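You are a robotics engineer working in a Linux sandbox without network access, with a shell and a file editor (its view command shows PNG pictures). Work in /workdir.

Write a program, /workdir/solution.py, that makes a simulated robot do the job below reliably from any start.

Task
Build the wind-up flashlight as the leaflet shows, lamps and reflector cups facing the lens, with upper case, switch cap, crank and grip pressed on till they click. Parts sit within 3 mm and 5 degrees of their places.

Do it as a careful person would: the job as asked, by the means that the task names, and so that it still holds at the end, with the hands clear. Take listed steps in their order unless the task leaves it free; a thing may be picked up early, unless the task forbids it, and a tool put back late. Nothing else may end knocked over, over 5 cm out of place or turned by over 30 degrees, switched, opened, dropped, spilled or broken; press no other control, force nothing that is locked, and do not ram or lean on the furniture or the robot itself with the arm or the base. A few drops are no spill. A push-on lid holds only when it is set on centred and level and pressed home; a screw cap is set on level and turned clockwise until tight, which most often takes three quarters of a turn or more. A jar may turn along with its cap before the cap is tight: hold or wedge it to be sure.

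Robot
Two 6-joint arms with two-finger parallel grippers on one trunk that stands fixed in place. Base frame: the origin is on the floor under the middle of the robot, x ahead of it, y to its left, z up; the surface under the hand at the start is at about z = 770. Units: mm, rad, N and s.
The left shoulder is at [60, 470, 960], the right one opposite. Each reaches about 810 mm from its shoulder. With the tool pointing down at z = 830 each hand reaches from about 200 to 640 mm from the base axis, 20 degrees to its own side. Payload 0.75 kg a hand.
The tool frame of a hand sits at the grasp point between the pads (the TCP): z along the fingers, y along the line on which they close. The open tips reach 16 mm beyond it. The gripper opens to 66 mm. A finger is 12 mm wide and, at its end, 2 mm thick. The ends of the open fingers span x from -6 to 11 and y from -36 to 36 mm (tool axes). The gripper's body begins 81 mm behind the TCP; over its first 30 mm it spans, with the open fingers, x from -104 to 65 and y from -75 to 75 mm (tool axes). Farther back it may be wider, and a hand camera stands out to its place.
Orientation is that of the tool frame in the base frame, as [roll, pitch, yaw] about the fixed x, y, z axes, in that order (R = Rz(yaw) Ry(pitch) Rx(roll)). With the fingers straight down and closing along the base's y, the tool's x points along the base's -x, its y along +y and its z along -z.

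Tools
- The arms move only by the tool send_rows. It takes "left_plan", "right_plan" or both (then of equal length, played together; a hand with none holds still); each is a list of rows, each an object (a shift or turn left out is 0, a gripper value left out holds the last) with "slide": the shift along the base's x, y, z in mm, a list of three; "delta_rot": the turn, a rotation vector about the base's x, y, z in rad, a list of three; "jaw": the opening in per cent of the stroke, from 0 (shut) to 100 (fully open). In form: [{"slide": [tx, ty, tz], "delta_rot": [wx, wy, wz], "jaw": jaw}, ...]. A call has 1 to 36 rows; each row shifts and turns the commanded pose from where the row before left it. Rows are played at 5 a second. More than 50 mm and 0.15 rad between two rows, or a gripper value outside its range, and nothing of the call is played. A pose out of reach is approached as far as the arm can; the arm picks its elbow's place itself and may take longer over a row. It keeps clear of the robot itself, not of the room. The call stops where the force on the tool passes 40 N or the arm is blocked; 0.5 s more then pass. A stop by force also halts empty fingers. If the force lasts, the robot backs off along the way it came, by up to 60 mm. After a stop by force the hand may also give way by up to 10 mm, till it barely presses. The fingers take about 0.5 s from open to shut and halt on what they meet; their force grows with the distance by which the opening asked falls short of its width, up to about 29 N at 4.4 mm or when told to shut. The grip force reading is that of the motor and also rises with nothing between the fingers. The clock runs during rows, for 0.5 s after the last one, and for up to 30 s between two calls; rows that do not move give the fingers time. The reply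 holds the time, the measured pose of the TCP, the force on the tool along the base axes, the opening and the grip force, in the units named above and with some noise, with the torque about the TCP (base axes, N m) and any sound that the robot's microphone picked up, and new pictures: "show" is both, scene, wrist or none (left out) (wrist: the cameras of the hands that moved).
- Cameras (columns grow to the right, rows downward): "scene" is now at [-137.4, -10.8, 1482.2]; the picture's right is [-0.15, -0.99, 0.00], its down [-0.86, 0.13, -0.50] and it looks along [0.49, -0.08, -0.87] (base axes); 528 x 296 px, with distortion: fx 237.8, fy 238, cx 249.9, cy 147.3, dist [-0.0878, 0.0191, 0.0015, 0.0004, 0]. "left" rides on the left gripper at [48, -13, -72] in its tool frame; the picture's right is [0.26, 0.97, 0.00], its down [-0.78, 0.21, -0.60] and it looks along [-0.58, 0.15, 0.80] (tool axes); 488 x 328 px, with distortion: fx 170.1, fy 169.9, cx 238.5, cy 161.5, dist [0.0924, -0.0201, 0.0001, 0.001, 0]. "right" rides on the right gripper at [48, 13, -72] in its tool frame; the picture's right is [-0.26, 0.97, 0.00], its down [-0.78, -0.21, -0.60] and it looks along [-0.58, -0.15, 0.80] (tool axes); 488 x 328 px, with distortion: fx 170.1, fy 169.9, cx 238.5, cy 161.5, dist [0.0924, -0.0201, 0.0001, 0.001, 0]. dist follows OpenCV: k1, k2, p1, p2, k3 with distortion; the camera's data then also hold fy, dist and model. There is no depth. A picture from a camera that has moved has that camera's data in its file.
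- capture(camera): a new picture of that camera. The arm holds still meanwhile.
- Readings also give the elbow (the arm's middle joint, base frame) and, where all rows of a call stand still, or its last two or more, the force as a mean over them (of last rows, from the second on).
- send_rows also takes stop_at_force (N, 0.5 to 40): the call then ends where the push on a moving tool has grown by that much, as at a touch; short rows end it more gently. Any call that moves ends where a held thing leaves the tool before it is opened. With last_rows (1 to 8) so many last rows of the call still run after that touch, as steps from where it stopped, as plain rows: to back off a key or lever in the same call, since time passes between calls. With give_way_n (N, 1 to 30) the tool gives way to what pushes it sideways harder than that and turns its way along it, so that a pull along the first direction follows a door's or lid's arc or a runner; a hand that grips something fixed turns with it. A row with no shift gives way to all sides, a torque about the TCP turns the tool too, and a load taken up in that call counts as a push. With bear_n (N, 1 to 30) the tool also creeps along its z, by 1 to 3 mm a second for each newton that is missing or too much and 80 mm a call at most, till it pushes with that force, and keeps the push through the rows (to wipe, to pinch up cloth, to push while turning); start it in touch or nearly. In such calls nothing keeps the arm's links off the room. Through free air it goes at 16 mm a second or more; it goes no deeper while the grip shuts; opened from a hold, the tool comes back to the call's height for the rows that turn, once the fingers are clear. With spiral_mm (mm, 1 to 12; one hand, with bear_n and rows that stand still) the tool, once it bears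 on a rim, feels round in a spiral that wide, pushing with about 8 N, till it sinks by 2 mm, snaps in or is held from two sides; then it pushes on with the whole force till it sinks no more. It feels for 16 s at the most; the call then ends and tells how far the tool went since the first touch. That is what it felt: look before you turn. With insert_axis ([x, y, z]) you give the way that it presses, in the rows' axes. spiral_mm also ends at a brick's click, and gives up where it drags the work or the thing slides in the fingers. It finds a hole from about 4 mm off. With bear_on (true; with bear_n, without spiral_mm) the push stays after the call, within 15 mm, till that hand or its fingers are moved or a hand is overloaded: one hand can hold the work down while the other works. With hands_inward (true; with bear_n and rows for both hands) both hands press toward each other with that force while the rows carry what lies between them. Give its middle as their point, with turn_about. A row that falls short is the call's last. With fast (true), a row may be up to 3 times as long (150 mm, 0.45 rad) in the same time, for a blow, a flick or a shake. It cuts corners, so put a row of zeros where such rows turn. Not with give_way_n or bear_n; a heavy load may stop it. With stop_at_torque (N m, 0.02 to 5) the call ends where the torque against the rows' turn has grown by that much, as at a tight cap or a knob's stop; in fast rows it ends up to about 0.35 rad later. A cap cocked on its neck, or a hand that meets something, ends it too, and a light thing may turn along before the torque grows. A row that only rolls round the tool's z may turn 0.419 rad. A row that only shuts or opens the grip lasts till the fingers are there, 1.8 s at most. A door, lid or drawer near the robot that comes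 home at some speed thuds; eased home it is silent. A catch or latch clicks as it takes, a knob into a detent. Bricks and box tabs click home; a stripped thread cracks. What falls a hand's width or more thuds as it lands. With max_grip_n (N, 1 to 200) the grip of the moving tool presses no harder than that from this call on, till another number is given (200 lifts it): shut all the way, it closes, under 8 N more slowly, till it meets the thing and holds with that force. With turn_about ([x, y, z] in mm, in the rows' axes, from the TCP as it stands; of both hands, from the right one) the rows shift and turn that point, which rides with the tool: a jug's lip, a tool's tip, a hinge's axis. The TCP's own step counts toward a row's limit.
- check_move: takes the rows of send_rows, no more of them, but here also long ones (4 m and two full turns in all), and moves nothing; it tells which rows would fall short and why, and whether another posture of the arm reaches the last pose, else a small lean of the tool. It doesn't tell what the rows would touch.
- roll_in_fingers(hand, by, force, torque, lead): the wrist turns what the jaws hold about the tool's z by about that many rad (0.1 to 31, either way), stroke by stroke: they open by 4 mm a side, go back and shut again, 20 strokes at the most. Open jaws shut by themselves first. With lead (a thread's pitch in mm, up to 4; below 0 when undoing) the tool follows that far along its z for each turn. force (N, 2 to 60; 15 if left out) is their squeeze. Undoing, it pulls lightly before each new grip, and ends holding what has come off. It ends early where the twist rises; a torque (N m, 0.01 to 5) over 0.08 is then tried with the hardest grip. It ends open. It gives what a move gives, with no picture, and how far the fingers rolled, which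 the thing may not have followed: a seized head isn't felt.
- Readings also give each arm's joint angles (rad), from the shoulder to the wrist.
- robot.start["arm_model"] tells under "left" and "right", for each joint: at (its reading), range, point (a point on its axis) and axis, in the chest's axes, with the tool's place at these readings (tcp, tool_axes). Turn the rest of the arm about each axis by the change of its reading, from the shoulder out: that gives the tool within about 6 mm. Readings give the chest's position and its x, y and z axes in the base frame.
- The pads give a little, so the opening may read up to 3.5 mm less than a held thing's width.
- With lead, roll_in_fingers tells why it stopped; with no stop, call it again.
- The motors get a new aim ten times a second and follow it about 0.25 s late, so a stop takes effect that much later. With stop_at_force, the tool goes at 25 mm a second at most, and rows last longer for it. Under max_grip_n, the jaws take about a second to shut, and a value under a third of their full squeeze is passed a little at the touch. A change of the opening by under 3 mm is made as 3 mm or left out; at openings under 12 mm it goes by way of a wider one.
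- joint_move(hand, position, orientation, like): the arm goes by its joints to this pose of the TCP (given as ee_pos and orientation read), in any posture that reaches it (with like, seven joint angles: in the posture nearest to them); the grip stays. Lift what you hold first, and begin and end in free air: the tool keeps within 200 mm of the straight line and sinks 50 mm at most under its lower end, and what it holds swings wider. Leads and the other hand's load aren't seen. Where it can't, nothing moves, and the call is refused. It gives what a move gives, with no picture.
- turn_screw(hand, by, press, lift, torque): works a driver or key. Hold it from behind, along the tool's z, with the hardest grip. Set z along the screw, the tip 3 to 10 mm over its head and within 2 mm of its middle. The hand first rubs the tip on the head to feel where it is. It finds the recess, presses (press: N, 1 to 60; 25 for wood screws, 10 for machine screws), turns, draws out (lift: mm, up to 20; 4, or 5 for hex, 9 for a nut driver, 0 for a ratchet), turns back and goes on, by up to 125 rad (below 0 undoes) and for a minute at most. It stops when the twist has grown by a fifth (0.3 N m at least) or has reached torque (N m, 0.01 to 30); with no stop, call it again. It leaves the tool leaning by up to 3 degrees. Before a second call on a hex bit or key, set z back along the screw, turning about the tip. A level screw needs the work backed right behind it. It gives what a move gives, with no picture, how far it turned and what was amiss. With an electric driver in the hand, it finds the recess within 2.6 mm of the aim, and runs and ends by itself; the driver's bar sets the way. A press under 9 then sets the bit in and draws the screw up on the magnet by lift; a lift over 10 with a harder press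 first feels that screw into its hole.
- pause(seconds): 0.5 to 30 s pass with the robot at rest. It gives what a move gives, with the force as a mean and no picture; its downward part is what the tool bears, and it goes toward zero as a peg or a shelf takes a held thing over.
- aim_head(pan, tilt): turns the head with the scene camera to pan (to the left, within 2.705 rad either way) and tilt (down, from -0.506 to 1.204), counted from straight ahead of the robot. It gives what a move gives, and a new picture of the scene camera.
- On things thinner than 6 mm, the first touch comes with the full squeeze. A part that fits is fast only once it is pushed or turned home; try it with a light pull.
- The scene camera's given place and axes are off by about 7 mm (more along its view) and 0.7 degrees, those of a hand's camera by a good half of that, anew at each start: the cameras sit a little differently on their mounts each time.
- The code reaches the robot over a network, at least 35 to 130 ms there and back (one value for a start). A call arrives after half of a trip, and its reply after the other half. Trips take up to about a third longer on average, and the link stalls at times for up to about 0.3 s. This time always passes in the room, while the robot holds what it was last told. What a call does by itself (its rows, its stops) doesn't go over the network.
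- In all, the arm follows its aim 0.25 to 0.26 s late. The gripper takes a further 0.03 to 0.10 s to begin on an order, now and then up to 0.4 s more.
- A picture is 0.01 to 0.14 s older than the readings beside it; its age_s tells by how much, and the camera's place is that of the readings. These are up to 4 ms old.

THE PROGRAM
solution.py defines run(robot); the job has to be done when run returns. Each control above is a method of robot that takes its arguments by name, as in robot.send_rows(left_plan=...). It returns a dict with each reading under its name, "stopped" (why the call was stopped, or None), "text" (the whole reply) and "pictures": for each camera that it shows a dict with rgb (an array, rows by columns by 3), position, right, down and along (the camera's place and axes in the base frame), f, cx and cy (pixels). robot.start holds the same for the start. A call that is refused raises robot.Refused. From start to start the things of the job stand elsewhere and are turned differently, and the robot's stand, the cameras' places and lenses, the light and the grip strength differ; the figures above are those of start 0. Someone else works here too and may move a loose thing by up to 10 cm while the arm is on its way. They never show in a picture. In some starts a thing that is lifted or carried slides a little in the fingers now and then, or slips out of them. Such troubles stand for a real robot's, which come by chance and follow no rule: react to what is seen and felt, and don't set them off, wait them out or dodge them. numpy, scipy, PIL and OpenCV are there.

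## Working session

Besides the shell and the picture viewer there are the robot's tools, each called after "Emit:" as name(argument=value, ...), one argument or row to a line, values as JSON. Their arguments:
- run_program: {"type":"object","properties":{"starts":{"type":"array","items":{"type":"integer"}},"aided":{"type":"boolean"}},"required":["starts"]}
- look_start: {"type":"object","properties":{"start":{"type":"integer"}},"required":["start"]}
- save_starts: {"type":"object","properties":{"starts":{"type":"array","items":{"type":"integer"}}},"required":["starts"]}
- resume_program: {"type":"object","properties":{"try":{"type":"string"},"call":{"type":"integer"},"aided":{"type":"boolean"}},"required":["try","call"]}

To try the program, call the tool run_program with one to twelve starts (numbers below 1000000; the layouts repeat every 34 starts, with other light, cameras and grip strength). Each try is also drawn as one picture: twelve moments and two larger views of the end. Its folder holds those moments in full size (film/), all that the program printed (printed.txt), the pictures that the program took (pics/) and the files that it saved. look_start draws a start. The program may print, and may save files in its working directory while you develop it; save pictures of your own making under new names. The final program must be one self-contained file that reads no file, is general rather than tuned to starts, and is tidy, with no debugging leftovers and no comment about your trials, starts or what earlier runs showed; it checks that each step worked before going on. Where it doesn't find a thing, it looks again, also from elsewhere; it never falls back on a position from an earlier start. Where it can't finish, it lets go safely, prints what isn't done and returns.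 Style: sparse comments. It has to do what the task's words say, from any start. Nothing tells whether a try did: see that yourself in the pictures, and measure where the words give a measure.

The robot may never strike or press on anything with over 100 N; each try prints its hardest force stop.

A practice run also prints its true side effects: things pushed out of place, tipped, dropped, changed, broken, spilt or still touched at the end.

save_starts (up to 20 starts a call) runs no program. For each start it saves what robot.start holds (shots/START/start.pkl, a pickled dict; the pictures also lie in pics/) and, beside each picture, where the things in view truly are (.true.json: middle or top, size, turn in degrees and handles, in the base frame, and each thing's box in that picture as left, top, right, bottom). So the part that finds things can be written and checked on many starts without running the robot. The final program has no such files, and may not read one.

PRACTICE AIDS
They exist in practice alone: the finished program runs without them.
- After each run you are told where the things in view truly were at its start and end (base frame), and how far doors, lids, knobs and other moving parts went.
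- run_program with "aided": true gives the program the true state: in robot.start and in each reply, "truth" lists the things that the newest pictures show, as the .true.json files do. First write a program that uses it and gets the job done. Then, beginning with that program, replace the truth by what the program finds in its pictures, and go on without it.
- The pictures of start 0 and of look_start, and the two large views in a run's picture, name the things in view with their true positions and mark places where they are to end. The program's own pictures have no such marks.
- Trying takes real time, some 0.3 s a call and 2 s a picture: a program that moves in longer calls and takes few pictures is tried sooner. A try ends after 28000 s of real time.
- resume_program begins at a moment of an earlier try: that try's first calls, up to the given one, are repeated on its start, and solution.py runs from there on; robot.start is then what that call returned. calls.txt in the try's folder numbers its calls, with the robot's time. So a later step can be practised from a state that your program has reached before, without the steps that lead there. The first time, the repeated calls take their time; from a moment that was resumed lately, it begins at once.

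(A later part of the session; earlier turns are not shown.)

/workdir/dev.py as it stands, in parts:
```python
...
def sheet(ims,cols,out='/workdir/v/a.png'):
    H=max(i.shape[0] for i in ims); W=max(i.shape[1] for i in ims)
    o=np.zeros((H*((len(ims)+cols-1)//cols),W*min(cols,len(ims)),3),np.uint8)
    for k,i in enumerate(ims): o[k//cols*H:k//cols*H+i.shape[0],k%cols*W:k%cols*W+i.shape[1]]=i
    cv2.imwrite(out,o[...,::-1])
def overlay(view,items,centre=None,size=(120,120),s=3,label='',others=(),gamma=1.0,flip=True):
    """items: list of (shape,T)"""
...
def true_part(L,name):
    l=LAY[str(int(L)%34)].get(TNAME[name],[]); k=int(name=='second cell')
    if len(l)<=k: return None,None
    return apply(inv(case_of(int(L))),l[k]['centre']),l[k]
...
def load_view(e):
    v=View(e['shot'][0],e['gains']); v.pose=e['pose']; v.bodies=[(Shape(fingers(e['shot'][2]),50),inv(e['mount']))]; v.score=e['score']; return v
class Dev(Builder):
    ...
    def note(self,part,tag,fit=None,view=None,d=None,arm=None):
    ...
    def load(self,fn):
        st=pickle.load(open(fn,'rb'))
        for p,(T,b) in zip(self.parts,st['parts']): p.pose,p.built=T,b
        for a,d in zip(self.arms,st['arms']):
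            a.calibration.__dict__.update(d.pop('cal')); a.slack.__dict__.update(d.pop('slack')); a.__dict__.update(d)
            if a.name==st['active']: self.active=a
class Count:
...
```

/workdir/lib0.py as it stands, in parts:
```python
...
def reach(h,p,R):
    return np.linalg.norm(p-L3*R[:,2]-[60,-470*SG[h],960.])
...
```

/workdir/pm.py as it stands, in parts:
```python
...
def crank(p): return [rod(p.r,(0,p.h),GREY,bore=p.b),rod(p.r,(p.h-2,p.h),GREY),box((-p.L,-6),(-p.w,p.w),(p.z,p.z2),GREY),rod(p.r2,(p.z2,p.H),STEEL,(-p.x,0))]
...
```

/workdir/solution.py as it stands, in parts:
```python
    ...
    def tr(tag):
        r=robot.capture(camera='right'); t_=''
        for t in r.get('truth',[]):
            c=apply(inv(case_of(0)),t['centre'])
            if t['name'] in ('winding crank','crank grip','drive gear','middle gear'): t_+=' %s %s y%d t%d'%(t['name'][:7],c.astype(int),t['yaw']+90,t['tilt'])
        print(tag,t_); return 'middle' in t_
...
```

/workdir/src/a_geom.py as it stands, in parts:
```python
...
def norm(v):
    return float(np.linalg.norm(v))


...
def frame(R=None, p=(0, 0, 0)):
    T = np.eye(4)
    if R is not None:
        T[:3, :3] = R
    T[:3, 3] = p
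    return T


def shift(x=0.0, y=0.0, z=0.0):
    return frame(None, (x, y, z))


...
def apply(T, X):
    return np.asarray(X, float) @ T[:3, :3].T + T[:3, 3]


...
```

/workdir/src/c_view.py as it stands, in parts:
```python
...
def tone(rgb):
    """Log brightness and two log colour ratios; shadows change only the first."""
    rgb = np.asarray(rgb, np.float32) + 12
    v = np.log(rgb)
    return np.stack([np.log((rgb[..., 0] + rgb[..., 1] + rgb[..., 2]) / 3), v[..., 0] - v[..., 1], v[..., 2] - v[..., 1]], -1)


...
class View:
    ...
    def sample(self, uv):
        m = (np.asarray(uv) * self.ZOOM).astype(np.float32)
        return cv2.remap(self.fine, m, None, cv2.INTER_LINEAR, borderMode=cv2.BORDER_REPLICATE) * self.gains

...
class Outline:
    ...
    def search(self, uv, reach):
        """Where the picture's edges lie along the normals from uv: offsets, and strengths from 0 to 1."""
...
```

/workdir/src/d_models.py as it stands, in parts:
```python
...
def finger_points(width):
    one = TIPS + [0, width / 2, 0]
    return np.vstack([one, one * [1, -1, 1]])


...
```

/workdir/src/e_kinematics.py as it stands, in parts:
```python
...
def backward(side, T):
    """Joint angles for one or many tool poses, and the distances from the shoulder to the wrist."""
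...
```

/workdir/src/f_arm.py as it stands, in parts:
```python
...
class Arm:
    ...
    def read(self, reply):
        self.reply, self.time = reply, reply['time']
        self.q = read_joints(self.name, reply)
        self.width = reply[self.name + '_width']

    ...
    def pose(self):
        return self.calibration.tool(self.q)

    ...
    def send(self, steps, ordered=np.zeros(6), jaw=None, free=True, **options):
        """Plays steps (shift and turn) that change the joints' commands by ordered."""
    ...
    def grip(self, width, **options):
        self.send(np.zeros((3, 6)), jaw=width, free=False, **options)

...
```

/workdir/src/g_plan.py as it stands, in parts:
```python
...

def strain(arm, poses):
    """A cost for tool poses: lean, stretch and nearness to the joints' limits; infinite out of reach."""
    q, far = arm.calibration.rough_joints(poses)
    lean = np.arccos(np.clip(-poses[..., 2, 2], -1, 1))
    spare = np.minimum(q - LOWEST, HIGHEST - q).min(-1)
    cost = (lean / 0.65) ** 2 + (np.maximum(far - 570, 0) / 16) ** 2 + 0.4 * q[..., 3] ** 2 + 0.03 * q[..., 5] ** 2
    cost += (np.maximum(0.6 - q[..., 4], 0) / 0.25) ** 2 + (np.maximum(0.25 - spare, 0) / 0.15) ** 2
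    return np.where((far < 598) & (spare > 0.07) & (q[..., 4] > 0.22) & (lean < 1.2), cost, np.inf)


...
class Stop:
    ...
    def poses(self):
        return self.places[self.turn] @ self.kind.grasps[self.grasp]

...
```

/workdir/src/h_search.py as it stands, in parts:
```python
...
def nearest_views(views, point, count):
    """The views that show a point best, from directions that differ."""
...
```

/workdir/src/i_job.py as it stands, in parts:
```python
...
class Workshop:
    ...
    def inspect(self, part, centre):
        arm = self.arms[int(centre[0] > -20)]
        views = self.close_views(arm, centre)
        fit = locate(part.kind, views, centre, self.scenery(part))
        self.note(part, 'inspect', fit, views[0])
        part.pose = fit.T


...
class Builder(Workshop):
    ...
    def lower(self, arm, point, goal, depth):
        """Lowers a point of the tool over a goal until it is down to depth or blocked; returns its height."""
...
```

Emit:
resume_program(
  try="025_start0",
  call=860,
  aided=true,
)

```text
start 0: the program ran to its end; ended at 1505 s after 227 calls; force stops 0; side effects: none; picture: runs/028_start0/film.png
truly, at the start (base frame, mm): dynamo middle [303.0, 185.0, 791.0], turned 111.0 degrees; storage cell middle [359.0, 199.0, 789.0], turned 135.0 degrees; storage cell middle [383.0, 251.0, 789.0], turned -106.0 degrees; small gear middle [444.0, 388.0, 779.0], turned -43.0 degrees; middle gear middle [345.0, 366.0, 781.0], turned 5.0 degrees; drive gear middle [274.0, 279.0, 792.0], turned -115.0 degrees; lamp board middle [420.0, -65.0, 794.0], turned -90.0 degrees; triple reflector middle [496.0, -178.0, 776.0], turned 14.0 degrees; front lens middle [420.0, -125.0, 794.0], turned -90.0 degrees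; upper case middle [310.0, 70.0, 792.0], turned -90.0 degrees; switch cap middle [267.0, -205.0, 783.0], turned -155.0 degrees; winding crank middle [259.0, -77.0, 786.0], turned 79.0 degrees; crank grip middle [323.0, -48.0, 786.0], turned 54.0 degrees; dead battery middle [298.0, 480.0, 798.0], turned 147.0 degrees; new white battery middle [262.0, 480.0, 798.0], turned 147.0 degrees; flashlight leaflet middle [602.0, 180.0, 903.0], turned -91.0 degrees
truly, at the end (base frame, mm): upper case middle [420.0, 69.0, 812.0], turned -90.0 degrees; switch cap middle [291.0, -155.0, 783.0], turned -167.0 degrees; winding crank middle [418.0, 78.0, 830.0], turned -88.0 degrees; crank grip middle [417.0, 107.0, 838.0], turned -43.0 degrees; dead battery middle [298.0, 480.0, 798.0], turned 147.0 degrees; new white battery middle [262.0, 480.0, 798.0], turned 147.0 degrees; dead battery middle [298.0, 525.0, 798.0], turned 147.0 degrees; new white battery middle [262.0, 525.0, 798.0], turned 147.0 degrees; battery stand middle [280.0, 525.0, 781.0], turned -90.0 degrees; dead battery middle [298.0, 570.0, 798.0], turned 147.0 degrees; new white battery middle [262.0, 570.0, 798.0], turned 147.0 degrees; rechargeable battery middle [561.0, -449.0, 779.0], turned -14.0 degrees; rechargeable battery box middle [575.0, -416.0, 791.0], turned -104.0 degrees; sponge middle [565.0, -530.0, 786.0]; rechargeable battery middle [576.0, -440.0, 779.0], turned 168.0 degrees; rechargeable battery middle [578.0, -391.0, 779.0], turned -38.0 degrees
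first  drive g [18 -1 40] y-42 t7 winding [-9  1 51] y-4 t7 crank g [-37   3  59] y38 t7
first  drive g [18 -1 40] y-42 t7 winding [-9  1 51] y-4 t7 crank g [-37   3  59] y38 t7
first  drive g [18 -1 40] y-42 t7 winding [-9  1 51] y-4 t7 crank g [-37   3  59] y38 t7
first  drive g [18 -1 40] y-42 t7 winding [-9  1 51] y-4 t7 crank g [-37   3  59] y38 t7
first  drive g [18 -1 40] y-42 t7 winding [-9  1 51] y-4 t7 crank g [-37   3  59] y38 t7
held  drive g [18 -1 40] y-43 t8 winding [-9  2 51] y-6 t8 crank g [-37   5  59] y37 t7
level  winding [-6  0 53] y-2 t2 crank g [-34   0  64] y41 t2
at 2.0  winding [-6  0 53] y-2 t2 crank g [-34   0  64] y40 t3
at 3.0  winding [-6  0 53] y-2 t3 crank g [-34   1  64] y40 t3
at 4.0  winding [-6  0 53] y-3 t3 crank g [-34   1  63] y40 t3
at 5.0  winding [-7  0 53] y-3 t4 crank g [-35   1  62] y40 t3
open  drive g [18 -1 40] y-40 t8 winding [-8  0 51] y-3 t8 crank g [-37   1  59] y41 t8
level  drive g [20  0 40] y-37 t2 winding [-5 -1 55] y0 t2 crank g [-33  -1  66] y45 t2
at 2.0  winding [-5 -1 54] y0 t2 crank g [-33  -1  65] y45 t2
at 3.0  winding [-5 -1 54] y0 t2 crank g [-33  -1  65] y45 t2
at 4.0  winding [-5 -1 53] y0 t3 crank g [-33  -2  64] y45 t3
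at 5.0  winding [-6 -1 53] y0 t3 crank g [-33  -2  64] y45 t3
open  drive g [18  0 40] y-36 t8 winding [-8 -1 51] y1 t8 crank g [-37  -2  59] y46 t8
```

```bash
cd /workdir; cat > t23.py <<'EOF'
from dev import *
import re
P=pickle.load(open('runs/028_start0/probe.pkl','rb'))
D=[]
for side,T,t in P:
    m=re.search(r'\(row (\d+): ([^;]*)',t)
    if m is None: D.append((side,T,None)); continue
    if 'body' not in m.group(2) or int(m.group(1))==1: print(side,t[:60],t[t.index('(row'):][:90]); continue
    D.append((side,T,945-5*(int(m.group(1))-1)+2.5))
print(len(D),sum(d[2] is not None for d in D))
for name,pts in ('BODY',BODY),('BODY+fingers',np.vstack([BODY,finger_points(66)])):
  res=[]
  for xe in range(170,260,4):
    hs=[]
    for side,T,z in D:
        X=apply(T,pts); m=X[:,0]<xe
        hs.append((X[m,2].min()-945) if m.any() else 500)
    hs=np.array(hs); z=np.array([d[2] or 765 for d in D])
    for top in range(780,860,2):
        e=np.clip(top-hs,765,None)-z; res.append((np.abs(e).mean(),xe,top,np.percentile(e[(z>765)|(e!=0)],[0,5,25,50,75,95,100])))
  for r in sorted(res,key=lambda r:r[0])[:4]: print(name,r)
EOF
python t23.py
```

```text
1 right hand would fall short: row 1, 2, 3, 4, 5, 6, 7, 8, 9,  (row 1: joint 6 at its end (1 is at the shoulder); short by 12.0 mm and 0.105 rad; no clea
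1 right hand would fall short: row 17, 18, 19, 20, 21, 22, 23, (row 17: joint 6 at its end (1 is at the shoulder); short by 7.0 mm and 0.0 rad; no clear 
1 right hand would fall short: row 24, 25, 26, 27, 28, 29, 30, (row 24: joint 6 at its end (1 is at the shoulder); short by 7.0 mm and 0.017 rad; no clea
1 right hand would fall short: row 1, 2, 3, 4, 5, 6, 7, 8, 9,  (row 1: joint 6 at its end (1 is at the shoulder); short by 81.0 mm and 0.489 rad; another
1 right hand would fall short: row 27, 28, 29, 30, 31, 32, 33, (row 27: joint 6 at its end (1 is at the shoulder); short by 7.0 mm and 0.0 rad; no clear 
1 right hand would fall short: row 1, 2, 3, 4, 5, 6, 7, 8, 9,  (row 1: joint 6 at its end (1 is at the shoulder); short by 16.0 mm and 0.209 rad; another
1 right hand would fall short: row 1, 2, 3, 4, 5, 6, 7, 8, 9,  (row 1: joint 6 at its end (1 is at the shoulder); short by 188.0 mm and 0.908 rad; no cle
1 right hand would fall short: row 1, 2, 3, 4, 5, 6, 7, 8, 9,  (row 1: joint 6 at its end (1 is at the shoulder); short by 131.0 mm and 0.716 rad; no cle
1 right hand would fall short: row 1, 2, 3, 4, 5, 6, 7, 8, 9,  (row 1: joint 6 at its end (1 is at the shoulder); short by 126.0 mm and 0.436 rad; no cle
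1 right hand would fall short: row 1, 2, 3, 4, 5, 6, 7, 8, 9,  (row 1: joint 6 at its end (1 is at the shoulder); short by 32.0 mm and 0.279 rad; no clea
1 right hand would fall short: row 1, 2, 3, 4, 5, 6, 7, 8, 9,  (row 1: joint 6 at its end (1 is at the shoulder); short by 17.0 mm and 0.227 rad; no clea
1 right hand would fall short: row 1, 2, 3, 4, 5, 6, 7, 8, 9,  (row 1: joint 6 at its end (1 is at the shoulder); short by 60.0 mm and 0.559 rad; no clea
1 right hand would fall short: row 1, 2, 3, 4, 5, 6, 7, 8, 9,  (row 1: joint 6 at its end (1 is at the shoulder); short by 195.0 mm and 1.257 rad; no cle
1 right hand would fall short: row 6, 7, 8, 9, 10, 11, 12, 13, (row 6: joint 6 at its end (1 is at the shoulder); short by 7.0 mm and 0.017 rad; no clear
1 right hand would fall short: row 1, 2, 3, 4, 5, 6, 7, 8, 9,  (row 1: joint 6 at its end (1 is at the shoulder); short by 68.0 mm and 0.803 rad; no clea
1 right hand would fall short: row 1, 2, 3, 4, 5, 6, 7, 8, 9,  (row 1: joint 6 at its end (1 is at the shoulder); short by 150.0 mm and 0.663 rad; no cle
1 right hand would fall short: row 1, 2, 3, 4, 5, 6, 7, 8, 9,  (row 1: the arm can't take that pose from this posture; short by 23.0 mm and 0.175 rad; no
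1 right hand would fall short: row 18, 19, 20, 21, 22, 23, 24, (row 18: the arm can't take that pose from this posture; short by 7.0 mm and 0.0 rad; no c
1 right hand would fall short: row 1, 2, 3, 4, 5, 6, 7, 8, 9,  (row 1: joint 6 at its end (1 is at the shoulder); short by 41.0 mm and 0.454 rad; no clea
1 right hand would fall short: row 17, 18, 19, 20, 21, 22, 23, (row 17: joint 6 at its end (1 is at the shoulder); short by 6.0 mm and 0.017 rad; no clea
1 right hand would fall short: row 7, 8, 9, 10, 11, 12, 13, 14 (row 7: joint 6 at its end (1 is at the shoulder); short by 6.0 mm and 0.0 rad; no clear p
1 right hand would fall short: row 1, 2, 3, 4, 5, 6, 7, 8, 9,  (row 1: joint 6 at its end (1 is at the shoulder); short by 161.0 mm and 1.309 rad; no cle
1 right hand would fall short: row 1, 2, 3, 4, 5, 6, 7, 8, 9,  (row 1: joint 6 at its end (1 is at the shoulder); short by 190.0 mm and 1.396 rad; no cle
1 right hand would fall short: row 24, 25, 26, 27, 28, 29, 30, (row 24: joint 6 at its end (1 is at the shoulder); short by 8.0 mm and 0.0 rad; no clear 
1 right hand would fall short: row 8, 9, 10, 11, 12, 13, 14, 1 (row 8: joint 6 at its end (1 is at the shoulder); short by 7.0 mm and 0.0 rad; no clear p
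1 right hand would fall short: row 1, 2, 3, 4, 5, 6, 7, 8, 9,  (row 1: joint 6 at its end (1 is at the shoulder); short by 115.0 mm and 0.785 rad; no cle
1 right hand would fall short: row 25, 26, 27, 28, 29, 30, 31, (row 25: joint 6 at its end (1 is at the shoulder); short by 7.0 mm and 0.0 rad; another p
1 right hand would fall short: row 7, 8, 9, 10, 11, 12, 13, 14 (row 7: joint 6 at its end (1 is at the shoulder); short by 6.0 mm and 0.0 rad; no clear p
1 right hand would fall short: row 1, 2, 3, 4, 5, 6, 7, 8, 9,  (row 1: joint 6 at its end (1 is at the shoulder); short by 63.0 mm and 0.419 rad; no clea
1 right hand would fall short: row 1, 2, 3, 4, 5, 6, 7, 8, 9,  (row 1: joint 6 at its end (1 is at the shoulder); short by 119.0 mm and 0.419 rad; no cle
1 right hand would fall short: row 1, 2, 3, 4, 5, 6, 7, 8, 9,  (row 1: joint 6 at its end (1 is at the shoulder); short by 53.0 mm and 0.244 rad; no clea
1 right hand would fall short: row 1, 2, 3, 4, 5, 6, 7, 8, 9,  (row 1: joint 6 at its end (1 is at the shoulder); short by 26.0 mm and 0.209 rad; no clea
1 right hand would fall short: row 3, 4, 5, 6, 7, 8, 9, 10, 11 (row 3: joint 6 at its end (1 is at the shoulder); short by 6.0 mm and 0.017 rad; no clear
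1 right hand would fall short: row 1, 2, 3, 4, 5, 6, 7, 8, 9,  (row 1: joint 6 at its end (1 is at the shoulder); short by 28.0 mm and 0.384 rad; no clea
1 right hand would fall short: row 1, 2, 3, 4, 5, 6, 7, 8, 9,  (row 1: joint 6 at its end (1 is at the shoulder); short by 49.0 mm and 0.384 rad; no clea
1 right hand would fall short: row 1, 2, 3, 4, 5, 6, 7, 8, 9,  (row 1: joint 6 at its end (1 is at the shoulder); short by 44.0 mm and 0.349 rad; no clea
1 right hand would fall short: row 19, 20, 21, 22, 23, 24, 25, (row 19: joint 6 at its end (1 is at the shoulder); short by 8.0 mm and 0.017 rad; no clea
1 right hand would fall short: row 8, 9, 10, 11, 12, 13, 14, 1 (row 8: joint 6 at its end (1 is at the shoulder); short by 6.0 mm and 0.0 rad; another po
1 right hand would fall short: row 1, 2, 3, 4, 5, 6, 7, 8, 9,  (row 1: joint 6 at its end (1 is at the shoulder); short by 212.0 mm and 1.536 rad; no cle
1 right hand would fall short: row 1, 2, 3, 4, 5, 6, 7, 8, 9,  (row 1: joint 6 at its end (1 is at the shoulder); short by 69.0 mm and 0.297 rad; no clea
-1 left hand would fall short: row 1, 2, 3, 4, 5, 6, 7, 8, 9, 1 (row 1: joint 6 at its end (1 is at the shoulder); short by 8.0 mm and 0.07 rad; no clear 
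-1 left hand would fall short: row 1, 2, 3, 4, 5, 6, 7, 8, 9, 1 (row 1: joint 6 at its end (1 is at the shoulder); short by 109.0 mm and 0.663 rad; anothe
-1 left hand would fall short: row 8, 9, 10, 11, 12, 13, 14, 15 (row 8: joint 6 at its end (1 is at the shoulder); short by 6.0 mm and 0.0 rad; no clear p
-1 left hand would fall short: row 1, 2, 3, 4, 5, 6, 7, 8, 9, 1 (row 1: joint 6 at its end (1 is at the shoulder); short by 32.0 mm and 0.628 rad; no clea
-1 left hand would fall short: row 1, 2, 3, 4, 5, 6, 7, 8, 9, 1 (row 1: joint 6 at its end (1 is at the shoulder); short by 204.0 mm and 1.361 rad; no cle
-1 left hand would fall short: row 1, 2, 3, 4, 5, 6, 7, 8, 9, 1 (row 1: joint 6 at its end (1 is at the shoulder); short by 6.0 mm and 0.087 rad; no clear
-1 left hand would fall short: row 11, 12, 13, 14, 15, 16, 17,  (row 11: joint 6 at its end (1 is at the shoulder); short by 7.0 mm and 0.017 rad; another
-1 left hand would fall short: row 1, 2, 3, 4, 5, 6, 7, 8, 9, 1 (row 1: joint 6 at its end (1 is at the shoulder); short by 29.0 mm and 0.175 rad; another
-1 left hand would fall short: row 1, 2, 3, 4, 5, 6, 7, 8, 9, 1 (row 1: joint 6 at its end (1 is at the shoulder); short by 124.0 mm and 0.89 rad; another
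-1 left hand would fall short: row 1, 2, 3, 4, 5, 6, 7, 8, 9, 1 (row 1: joint 6 at its end (1 is at the shoulder); short by 116.0 mm and 0.82 rad; no clea
-1 left hand would fall short: row 1, 2, 3, 4, 5, 6, 7, 8, 9, 1 (row 1: joint 6 at its end (1 is at the shoulder); short by 24.0 mm and 0.14 rad; no clear
-1 left hand would fall short: row 22, 23, 24, 25, 26, 27, 28,  (row 22: joint 6 at its end (1 is at the shoulder); short by 7.0 mm and 0.017 rad; no clea
-1 left hand would fall short: row 1, 2, 3, 4, 5, 6, 7, 8, 9, 1 (row 1: joint 6 at its end (1 is at the shoulder); short by 46.0 mm and 0.611 rad; no clea
-1 left hand would fall short: row 1, 2, 3, 4, 5, 6, 7, 8, 9, 1 (row 1: joint 6 at its end (1 is at the shoulder); short by 24.0 mm and 0.262 rad; no clea
-1 left hand would fall short: row 1, 2, 3, 4, 5, 6, 7, 8, 9, 1 (row 1: joint 6 at its end (1 is at the shoulder); short by 93.0 mm and 0.506 rad; no clea
-1 left hand would fall short: row 2, 3, 4, 5, 6, 7, 8, 9, 10,  (row 2: joint 6 at its end (1 is at the shoulder); short by 7.0 mm and 0.017 rad; no clear
-1 left hand would fall short: row 1, 2, 3, 4, 5, 6, 7, 8, 9, 1 (row 1: joint 6 at its end (1 is at the shoulder); short by 26.0 mm and 0.332 rad; no clea
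112 69
BODY (np.float64(11.767884663050442), 170, 844, array([-56.31, -37.26, -16.44,  -2.21,  11.07,  32.07,  50.17]))
BODY (np.float64(11.801281786642704), 170, 846, array([-54.31, -35.26, -14.44,  -0.21,  13.07,  34.07,  52.17]))
BODY (np.float64(11.81413382144181), 170, 842, array([-58.31, -39.43, -18.1 ,  -4.46,   9.13,  30.12,  48.17]))
BODY (np.float64(11.93913382144181), 170, 840, array([-60.31, -41.43, -20.1 ,  -6.46,   7.13,  28.12,  46.17]))
BODY+fingers (np.float64(8.164882806319632), 178, 836, array([-64.31, -18.89,  -5.82,  -0.45,   7.63,  29.63,  42.17]))
BODY+fingers (np.float64(8.250305318021969), 178, 838, array([-62.31, -17.45,  -3.82,   1.55,   9.63,  31.63,  44.17]))
BODY+fingers (np.float64(8.322424245084203), 178, 834, array([-66.31, -20.97,  -7.82,  -2.49,   5.79,  27.88,  40.17]))
BODY+fingers (np.float64(8.342872317988265), 182, 832, array([-68.31, -15.07,  -5.38,  -0.55,   8.77,  27.38,  50.76]))
```

```bash
cd /workdir; cat > t23.py <<'EOF'
from dev import *
import re
from scipy.optimize import least_squares
P=pickle.load(open('runs/028_start0/probe.pkl','rb'))
D=[]
for side,T,t in P:
    m=re.search(r'\(row (\d+): ([^;]*)',t)
    if m is None: D.append((side,T,770,False)); continue
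    z=945-5*(int(m.group(1))-1)+2.5
    if int(m.group(1))==1: continue
    D.append((side,T,z,'body' in m.group(2)))
Ts=np.array([shift(z=z-945)@T for _,T,z,_ in D]); hit=np.array([d[3] for d in D]); print(len(D),hit.sum())
def dist(p):
    xe,top=p[:2]; S=p[2:].reshape(-1,4); X=np.einsum('nij,sj->nsi',Ts[:,:3,:3],S[:,:3])+Ts[:,None,:3,3]
    a,b=X[...,0]-xe,X[...,2]-top
    return (np.hypot(np.maximum(a,0),np.maximum(b,0))+np.minimum(np.maximum(a,b),0)-S[:,3])
def res(p):
    d=dist(p).min(1); return np.r_[np.where(hit,d,np.minimum(d,0)),(p-p0)*.01]
rng=np.random.default_rng(0); R=[]
for k in range(30):
    p0=np.r_[190,833,0,35,-100,50,0,-35,-100,50,-70,0,-130,45,40,0,-90,30,0,0,-190,45,0,0,-30,35]+rng.normal(size=26)*8
    r=least_squares(res,p0,loss='soft_l1',f_scale=2); R.append((r.cost,r.x,res(r.x)[:len(D)]))
for c,x,e in sorted(R,key=lambda r:r[0])[:3]: print(c,x[:2],'\n',x[2:].reshape(-1,4).round(),np.percentile(e[hit],[0,5,25,75,95,100]),e[~hit].min(),np.bincount(dist(x).argmin(1)[hit]))
EOF
python t23.py
```

```text
130 69
278.51965074922964 [173.55 837.42] 
 [[   2.   45.  -63.   32.]
 [   1.  -35.  -81.   43.]
 [ -86.    7. -110.   24.]
 [  36.    5.  -94.   26.]
 [ -11.  -16. -192.   50.]
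 [   0.   -2.  -23.   54.]] [-7.36 -6.15 -1.07  1.46  4.17 58.76] -6.076755439429078 [24 15  6  7  1 16]
280.11012626088717 [159.58 826.7 ] 
 [[  -2.   42.  -87.   53.]
 [   4.  -47.  -87.   49.]
 [-132.    5.  -94.    8.]
 [  64.    2.  -93.   16.]
 [   3.    3. -184.   63.]
 [   3.    2.  -30.   71.]] [-10.    -5.46  -1.6    1.62   6.78  47.56] -2.7492806193383146 [14 14  7  4  1 29]
281.3457574935535 [158.79 826.09] 
 [[  -1.   44.  -86.   52.]
 [   3.  -47.  -87.   49.]
 [-128.    8.  -93.   10.]
 [  59.    1. -100.   24.]
 [   3.    8. -191.   56.]
 [   3.    2.  -30.   71.]] [-9.8  -5.12 -1.85  1.53  6.93 47.51] -2.60558320395441 [13 14  7  5  0 30]
```

```bash
cd /workdir; cat >> t23.py <<'EOF'
p=np.r_[160,827,0,45,-87,52,0,-45,-87,52,-130,0,-94,10,62,0,-96,20,0,0,-187,60,3,0,-30,71]
d=dist(p).min(1); print(np.sort(d[hit]).round(),np.sort(d[~hit])[:8])
for i in np.flatnonzero(hit&(d>10)): print(D[i][0],Ts[i],backward(D[i][0],Ts[i]))
EOF
sed -i 's/for k in range(30)/for k in range(1)/' t23.py; python t23.py | tail -14
```

```text
130 69
281.3457574935535 [158.79 826.09] 
 [[  -1.   44.  -86.   52.]
 [   3.  -47.  -87.   49.]
 [-128.    8.  -93.   10.]
 [  59.    1. -100.   24.]
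 [   3.    8. -191.   56.]
 [   3.    2.  -30.   71.]] [-9.8  -5.12 -1.85  1.53  6.93 47.51] -2.60558320395441 [13 14  7  5  0 30]
[-12. -11.  -7.  -7.  -6.  -6.  -5.  -5.  -4.  -4.  -4.  -4.  -3.  -3.  -3.  -3.  -3.  -2.  -2.  -2.  -2.  -2.  -2.  -1.  -1.  -1.  -1.  -1.  -1.  -1.  -1.  -1.  -1.  -1.  -1.  -1.  -0.  -0.  -0.
   0.   0.   0.   0.   0.   0.   0.   1.   1.   1.   1.   1.   1.   1.   2.   2.   2.   3.   3.   3.   3.   4.   4.   4.   5.   5.   6.   7.   8.  49.] [-5.25 -2.94 -0.78  0.11  0.11  1.74  2.3   2.62]
1 [[   0.77    0.55    0.32  268.09]
 [   0.25   -0.72    0.65 -323.5 ]
 [   0.59   -0.43   -0.69  897.5 ]
 [   0.      0.      0.      1.  ]] (array([ 0.11, -0.36,  2.79,  1.32,  0.69,  1.69]), np.float64(163.8481824814848))
```

```bash
cd /workdir; python - <<'EOF'
s=open('src/g_plan.py').read()
s=s.replace('''def strain(arm, poses):
    """A cost for tool poses: lean, stretch and nearness to the joints' limits; infinite out of reach."""
''','''def deck_room(poses):
    """How far the hand, taken as a few balls, is from the robot's own deck, for tool poses in the base frame."""
    balls = np.array([[0, 45, -87, 52], [0, -45, -87, 52], [-130, 0, -94, 10], [62, 0, -96, 20], [0, 0, -187, 60], [3, 0, -30, 71]])
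    out, up = (poses[..., k, :3] @ balls[:, :3].T + poses[..., k, 3:] - edge for k, edge in ((0, 160), (2, 827)))
    return (np.hypot(np.maximum(out, 0), np.maximum(up, 0)) - balls[:, 3]).min(-1)


def strain(arm, poses):
    """A cost for tool poses: lean, stretch, nearness to the deck and to the joints' limits; infinite out of reach."""
''')
s=s.replace('''    return np.where((far < 598) & (spare > 0.07) & (q[..., 4] > 0.22) & (lean < 1.2), cost, np.inf)''','''    room = deck_room(inv(arm.calibration.room) @ poses)
    cost += (np.maximum(25 - room, 0) / 7) ** 2
    return np.where((far < 598) & (far > 220) & (room > 6) & (spare > 0.07) & (q[..., 4] > 0.22) & (lean < 1.2), cost, np.inf)''')
open('src/g_plan.py','w').write(s)
EOF
cp runs/026_start0/solution.py solution.py; python - <<'EOF'
s=open('/workdir/solution.py').read()
s=s.replace("Count(robot,601); ws=X(robot); ws.load('/workdir/runs/021_start0/s10.pkl')","Count(robot,649); ws=X(robot); ws.load('/workdir/runs/026_start0/stands.pkl')")
a=s.index("        ws.inspect(crank,crank.centre)\n"); b=s.index("        grip.seat=")
s=s[:a]+s[b:]
s=s.replace("s.lower(arm,point,goal,-3); s.note(part,'stalled',None,None,apply(arm.pose,point)-goal,arm); tr(arm,'')","""h=s.lower(arm,point,goal,-3); s.note(part,'stalled',None,None,apply(arm.pose,point)-goal,arm); tr(arm,'')
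        if h>kind.entry-2.5:
            arm.send(np.zeros((2,6)),free=False,bear_n=4,spiral_mm=3,insert_axis=[0,0,-1]); s.note(part,'spiral',None,None,apply(arm.pose,point)-goal,arm)
            arm.slack.lead[:]=0; tr(arm,''); s.lower(arm,point,goal,-3)""")
open('/workdir/solution.py','w').write(s)
EOF
```

```text
(no output)
```

Emit:
resume_program(
  try="026_start0",
  call=649,
  aided=true,
)

```text
start 0: the program ran to its end; ended at 1293 s after 98 calls; force stops 0; side effects: none; picture: runs/029_start0/film.png
truly, at the start (base frame, mm): dynamo middle [303.0, 185.0, 791.0], turned 111.0 degrees; storage cell middle [359.0, 199.0, 789.0], turned 135.0 degrees; storage cell middle [383.0, 251.0, 789.0], turned -106.0 degrees; small gear middle [444.0, 388.0, 779.0], turned -43.0 degrees; middle gear middle [345.0, 366.0, 781.0], turned 5.0 degrees; drive gear middle [274.0, 279.0, 792.0], turned -115.0 degrees; lamp board middle [420.0, -65.0, 794.0], turned -90.0 degrees; triple reflector middle [496.0, -178.0, 776.0], turned 14.0 degrees; front lens middle [420.0, -125.0, 794.0], turned -90.0 degrees; upper case middle [310.0, 70.0, 792.0], turned -90.0 degrees; switch cap middle [267.0, -205.0, 783.0], turned -155.0 degrees; winding crank middle [259.0, -77.0, 786.0], turned 79.0 degrees; crank grip middle [323.0, -48.0, 786.0], turned 54.0 degrees; dead battery middle [298.0, 480.0, 798.0], turned 147.0 degrees; new white battery middle [262.0, 480.0, 798.0], turned 147.0 degrees; flashlight leaflet middle [602.0, 180.0, 903.0], turned -91.0 degrees
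truly, at the end (base frame, mm): upper case middle [420.0, 69.0, 812.0], turned -90.0 degrees; winding crank middle [421.0, 78.0, 830.0], turned -91.0 degrees; crank grip middle [421.0, 107.0, 838.0], turned 125.0 degrees; lower case middle [420.0, 69.0, 796.0], turned -90.0 degrees; assembly board middle [360.0, 70.0, 779.0], turned -90.0 degrees; flashlight leaflet middle [602.0, 180.0, 903.0], turned -91.0 degrees; flat battery box middle [558.0, -135.0, 791.0], turned -81.0 degrees; battery tester middle [680.0, -180.0, 787.0], turned -90.0 degrees; rechargeable battery box middle [575.0, -416.0, 791.0], turned -104.0 degrees; sponge middle [565.0, -530.0, 786.0]; test battery box middle [542.0, -280.0, 791.0], turned -95.0 degrees; rechargeable battery middle [576.0, -440.0, 779.0], turned 168.0 degrees; test key middle [660.0, -219.0, 795.0], slid to -0.0 (shut 0.0, open 2.0); rechargeable battery middle [578.0, -391.0, 779.0], turned -38.0 degrees; tail cap middle [680.0, -535.0, 867.0], turned -90.0 degrees; torch middle [680.0, -535.0, 822.0], turned -90.0 degrees
truly, parts that move: test key slides from 0 (shut) to 2 (open) mm: -0 at the start, -0 to -0 on the way, -0 at the end
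4 w13.8 F0,-0,-0 
  drive g [18  0 39] y-36 t0 winding [  48 -123    9] y151 t8 crank g [  73 -136   18] y6 t5 13.8
   push 6 1.3,0.4,0.2 w13.8 F-1,0,9 heard: snap
   relaxed -0.0,0.8,1.6 w13.8 F-0,0,1 
  drive g [18  0 39] y-36 t0 winding [  48 -122    9] y151 t8 crank g [  73 -136   17] y7 t7 13.8
saved snappedgrip 683
open  drive g [18  0 39] y-36 t0 winding [  48 -122    9] y151 t9 crank g [  73 -136   16] y7 t9 19.7
later  drive g [18  0 39] y-36 t0 winding [  48 -122    9] y151 t9 crank g [  73 -136   16] y7 t9 19.7
['drive gear', 'upper case', 'switch cap', 'winding crank', 'crank grip', 'assembly board', 'lower case', 'dead battery', 'new white battery', 'dead battery', 'new white battery', 'battery stand', 'dead battery', 'new white battery', 'flat battery box', 'flashlight leaflet']
saved gripon 691
   inspect 0.30
crank left cost 0.2 w 17.6 lean 8/0 True
   before 0.37 -0.0,-0.5,-0.0,0.0,-0.1,-0.5
   near 0.30 -0.1,0.1,0.1,0.1,0.1,-0.3
   grasp miss -0.3,-0.0,-0.7,0.1,-0.1,0.1
   shut w17.1 F1,-4,6 
   in hand 0.22 -0.0,-0.3,0.1,-0.1,-1.1,-1.4
   in hand 0.24 -0.1,-0.0,-0.0,-0.0,-0.0,-0.1
   lower 0.2,-0.2,9.8 -0.3,0.0,8.3 -0.3,0.2,8.4 -0.1,0.3,8.4
   stalled -0.1,0.3,8.4 w17.1 F-1,1,6 
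  drive g [17  0 39] y-36 t1 winding [-5  1 63] y-1 t1 crank g [-33   1  75] y215 t1 17.1
   spiral -0.3,-1.7,0.6 w17.1 F0,-1,4 the left tool went since the first touch: [-2.3, 1.0, -7.9] | stopped in row 2 (left hand): it sank and bears again, or is held from two sides; the commanded pose is now th
  drive g [18 -1 39] y-35 t1 winding [-6 -1 55] y-1 t1 crank g [-34  -1  67] y215 t1 17.1
   lower 0.3,-0.8,0.7 0.6,-0.3,1.0
   push 6 1.1,0.7,0.8 w17.1 F-2,2,8 
   push 10 1.1,0.8,0.6 w17.1 F-7,8,8 
   push 14 1.4,1.2,0.2 w17.1 F0,0,15 
   push 18 0.5,0.5,-0.7 w17.1 F0,0,18 heard: snap
   relaxed 1.0,0.5,-0.5 w17.1 F-7,6,3 
  drive g [20  1 39] y-35 t1 winding [-5  1 54] y-1 t1 crank g [-32   1  66] y215 t1 17.1
saved snappedcrank 737
tipped  drive g [19  1 39] y-35 t2 winding [-6  1 53] y-1 t3 crank g [-34   1  64] y215 t3 17.1
open  drive g [18  1 40] y-35 t7 winding [-8  1 51] y-1 t7 crank g [-37   1  59] y215 t7 23.0
later  drive g [18  1 40] y-35 t7 winding [-8  1 51] y-1 t7 crank g [-37   1  59] y215 t7 23.0
['drive gear', 'upper case', 'switch cap', 'winding crank', 'crank grip', 'lower case', 'assembly board', 'flashlight leaflet', 'flat battery box', 'battery tester', 'rechargeable battery box', 'sponge', 'test battery box', 'test key', 'tail cap', 'torch']
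```

```bash
cd /workdir
cat t18.py t19.py; ls runs/ | tr '\n' ' '
```

```text
from dev import *
ims=[]
for s in sys.argv[1].split(','):
    D=pickle.load(open(f'runs/018_start{s}/log.pkl','rb')); V=[load_view(e) for e in D['survey']]
    x,y=np.meshgrid(np.arange(-480,480,1.2),np.arange(160,-260,-1.2)); X=np.stack([x,y,0*x],-1); X[...,2]=ground(X)
    best=np.full(x.shape,1e9); im=np.zeros(x.shape+(3,))
    for v in V:
        uv=v.see(X); d=np.linalg.norm(X-v.pose[:3,3],axis=-1); ok=v.shows(uv)&(apply(inv(v.pose),X)[...,2]>20)
        g=np.stack(np.meshgrid(np.arange(0,v.w,4),np.arange(0,v.h,4)),-1); m=(cast(v.bodies,v.rays(g.reshape(-1,2)))[2]==FINGER).reshape(g.shape[:2])
        m=cv2.resize(cv2.dilate(m.astype(np.uint8),np.ones((5,5))),(v.w,v.h)); i=np.clip(uv,0,[v.w-1,v.h-1]).astype(int); ok&=m[i[...,1],i[...,0]]==0
        k=ok&(d<best); best[k]=d[k]; im[k]=v.sample(uv)[k]
    ims.append((255*(np.clip(im,0,255)/255)**.7).astype(np.uint8))
sheet(ims,2)
from dev import *
ims=[]; rng=np.random.default_rng(0); names=sys.argv[2].split(',') if len(sys.argv)>2 else None
for s in sys.argv[1].split(','):
    D=pickle.load(open(f'runs/018_start{s}/log.pkl','rb'))
    for n,k,_ in STEPS:
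        if n not in D['close'] or (names and not any(x in n for x in names)): continue
        c,t=true_part(s,n); V=[load_view(e) for e in D['close'][n]]; t0=time.time()
        if not V: print(s,n,'no views'); continue
        f=locate(k,V,c+rng.normal(size=3)*2,[(BENCH,I4),(TABLE_TOP,I4)])
        ax=EY if k.spins else EZ; T2=f.T@shift(*k.middle)@turn(ax*np.pi)@shift(*-k.middle); f2=polish(k,V,Fit(V,k.shape,T2,rest_info(k,T2),[(BENCH,I4),(TABLE_TOP,I4)],(3,2,1.5)),[(BENCH,I4),(TABLE_TOP,I4)],3); print('twin %.2f %.2f'%(merit(f),merit(f2)),end=' ')
        R=f.T[:3,:3]; yaw=np.arctan2(R[1,0],R[0,0])/DEG-90
        print(s,'%-12s'%n,'%.2f'%f.score,'off',(apply(f.T,k.middle)-c).round(1),'tilt %.0f/%s'%(angle(R[:,2],EZ)/DEG,t['tilt']),'' if k.spins else 'yaw %.1f'%(wrap((yaw-t['yaw'])*DEG)/DEG),len(V),np.array([v.score for v in V]),'%.1fs'%(time.time()-t0))
        w=max(40,k.radius*3.0); ims+=[overlay(v,[(k.shape,f.T)],None,(w,w),(200 if names else 150)/w,s+n[:8],gamma=.75) for v in V[:3 if names else 1]]
sheet(ims,9 if names else 12)
002_start1 004_start0 005_start0 006_start0 007_start0 008_start10 008_start24 008_start29 008_start9 009_start10 009_start24 009_start29 009_start9 010_start12 010_start7 010_start8 011_start7 012_start0 013_start0 014_start0 015_start0 016_start0 017_start0 018_start14 018_start21 018_start24 018_start32 018_start9 019_start0 020_start0 021_start0 022_start0 023_start0 024_start0 025_start0 026_start0 027_start0 028_start0 029_start0 
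```

```bash
cd /workdir; cat > t24.py <<'EOF'
from dev import *
ims=[]
for s in '9','14','32':
    D=pickle.load(open(f'runs/018_start{s}/log.pkl','rb')); V=[load_view(e) for e in D['survey']]
    c,t=true_part(s,'grip'); print(c)
    for v in nearest_views(V,c,4)+[load_view(e) for e in D['close'].get('grip',[])][:2]:
        ims.append(overlay(v,[],v.see(c),(80,80),3,'%d'%norm(v.pose[:3,3]-c),gamma=.6))
        g=np.stack(np.meshgrid(np.arange(240),np.arange(240)),-1)/3+v.see(c)-40
        t=cv2.GaussianBlur(tone(v.sample(g)),(0,0),3)
        print(' grip',t[116:124,116:124].mean((0,1))-[5.15,0,0],'round',np.median(t,(0,1))-[5.15,0,0],t.std((0,1)))
    ims+=[ims[-1]*0]*(-len(ims)%6)
sheet(ims,6)
EOF
python t24.py
```

```text
[26. 61. -2.]
 grip [-0.79  0.01 -0.04] round [-0.81  0.07 -0.15] [0.46 0.22 0.27]
 grip [-0.84  0.01 -0.05] round [-0.81  0.07 -0.14] [0.42 0.22 0.31]
 grip [-0.67  0.02 -0.03] round [-0.75  0.11 -0.14] [0.46 0.25 0.39]
 grip [-0.87  0.02 -0.05] round [-0.71  0.12 -0.15] [0.44 0.27 0.43]
 grip [-0.59  0.   -0.03] round [-0.92  0.07 -0.14] [0.36 0.19 0.22]
 grip [-0.6   0.01 -0.04] round [-0.87  0.07 -0.14] [0.41 0.15 0.17]
[290. -11.  -2.]
 grip [-0.5  -0.   -0.03] round [-0.73  0.05 -0.11] [0.43 0.14 0.14]
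 grip [-0.54 -0.01 -0.05] round [-0.73  0.05 -0.11] [0.43 0.15 0.14]
 grip [-1.   -0.06  0.01] round [-0.76  0.04 -0.11] [0.39 0.14 0.14]
 grip [-0.27 -0.08 -0.02] round [-0.69  0.02 -0.15] [0.34 0.19 0.18]
 grip [-1.53 -0.   -0.1 ] round [-1.15  0.05 -0.12] [0.52 0.15 0.14]
 grip [-0.21 -0.   -0.03] round [-0.3   0.01 -0.04] [0.57 0.12 0.11]
[299. -51.  -2.]
 grip [-0.46 -0.01 -0.03] round [-0.69  0.04 -0.1 ] [0.35 0.11 0.11]
 grip [-0.55 -0.01 -0.03] round [-0.74  0.04 -0.1 ] [0.33 0.1  0.1 ]
 grip [-0.87 -0.01 -0.04] round [-1.08  0.04 -0.15] [0.29 0.15 0.12]
 grip [-1.13 -0.11  0.02] round [-0.5  -0.03 -0.14] [0.33 0.17 0.18]
 grip [-1.32  0.01 -0.04] round [-1.28  0.04 -0.14] [0.45 0.13 0.13]
 grip [-0.42 -0.01 -0.03] round [-0.49  0.01 -0.06] [0.57 0.12 0.1 ]
```

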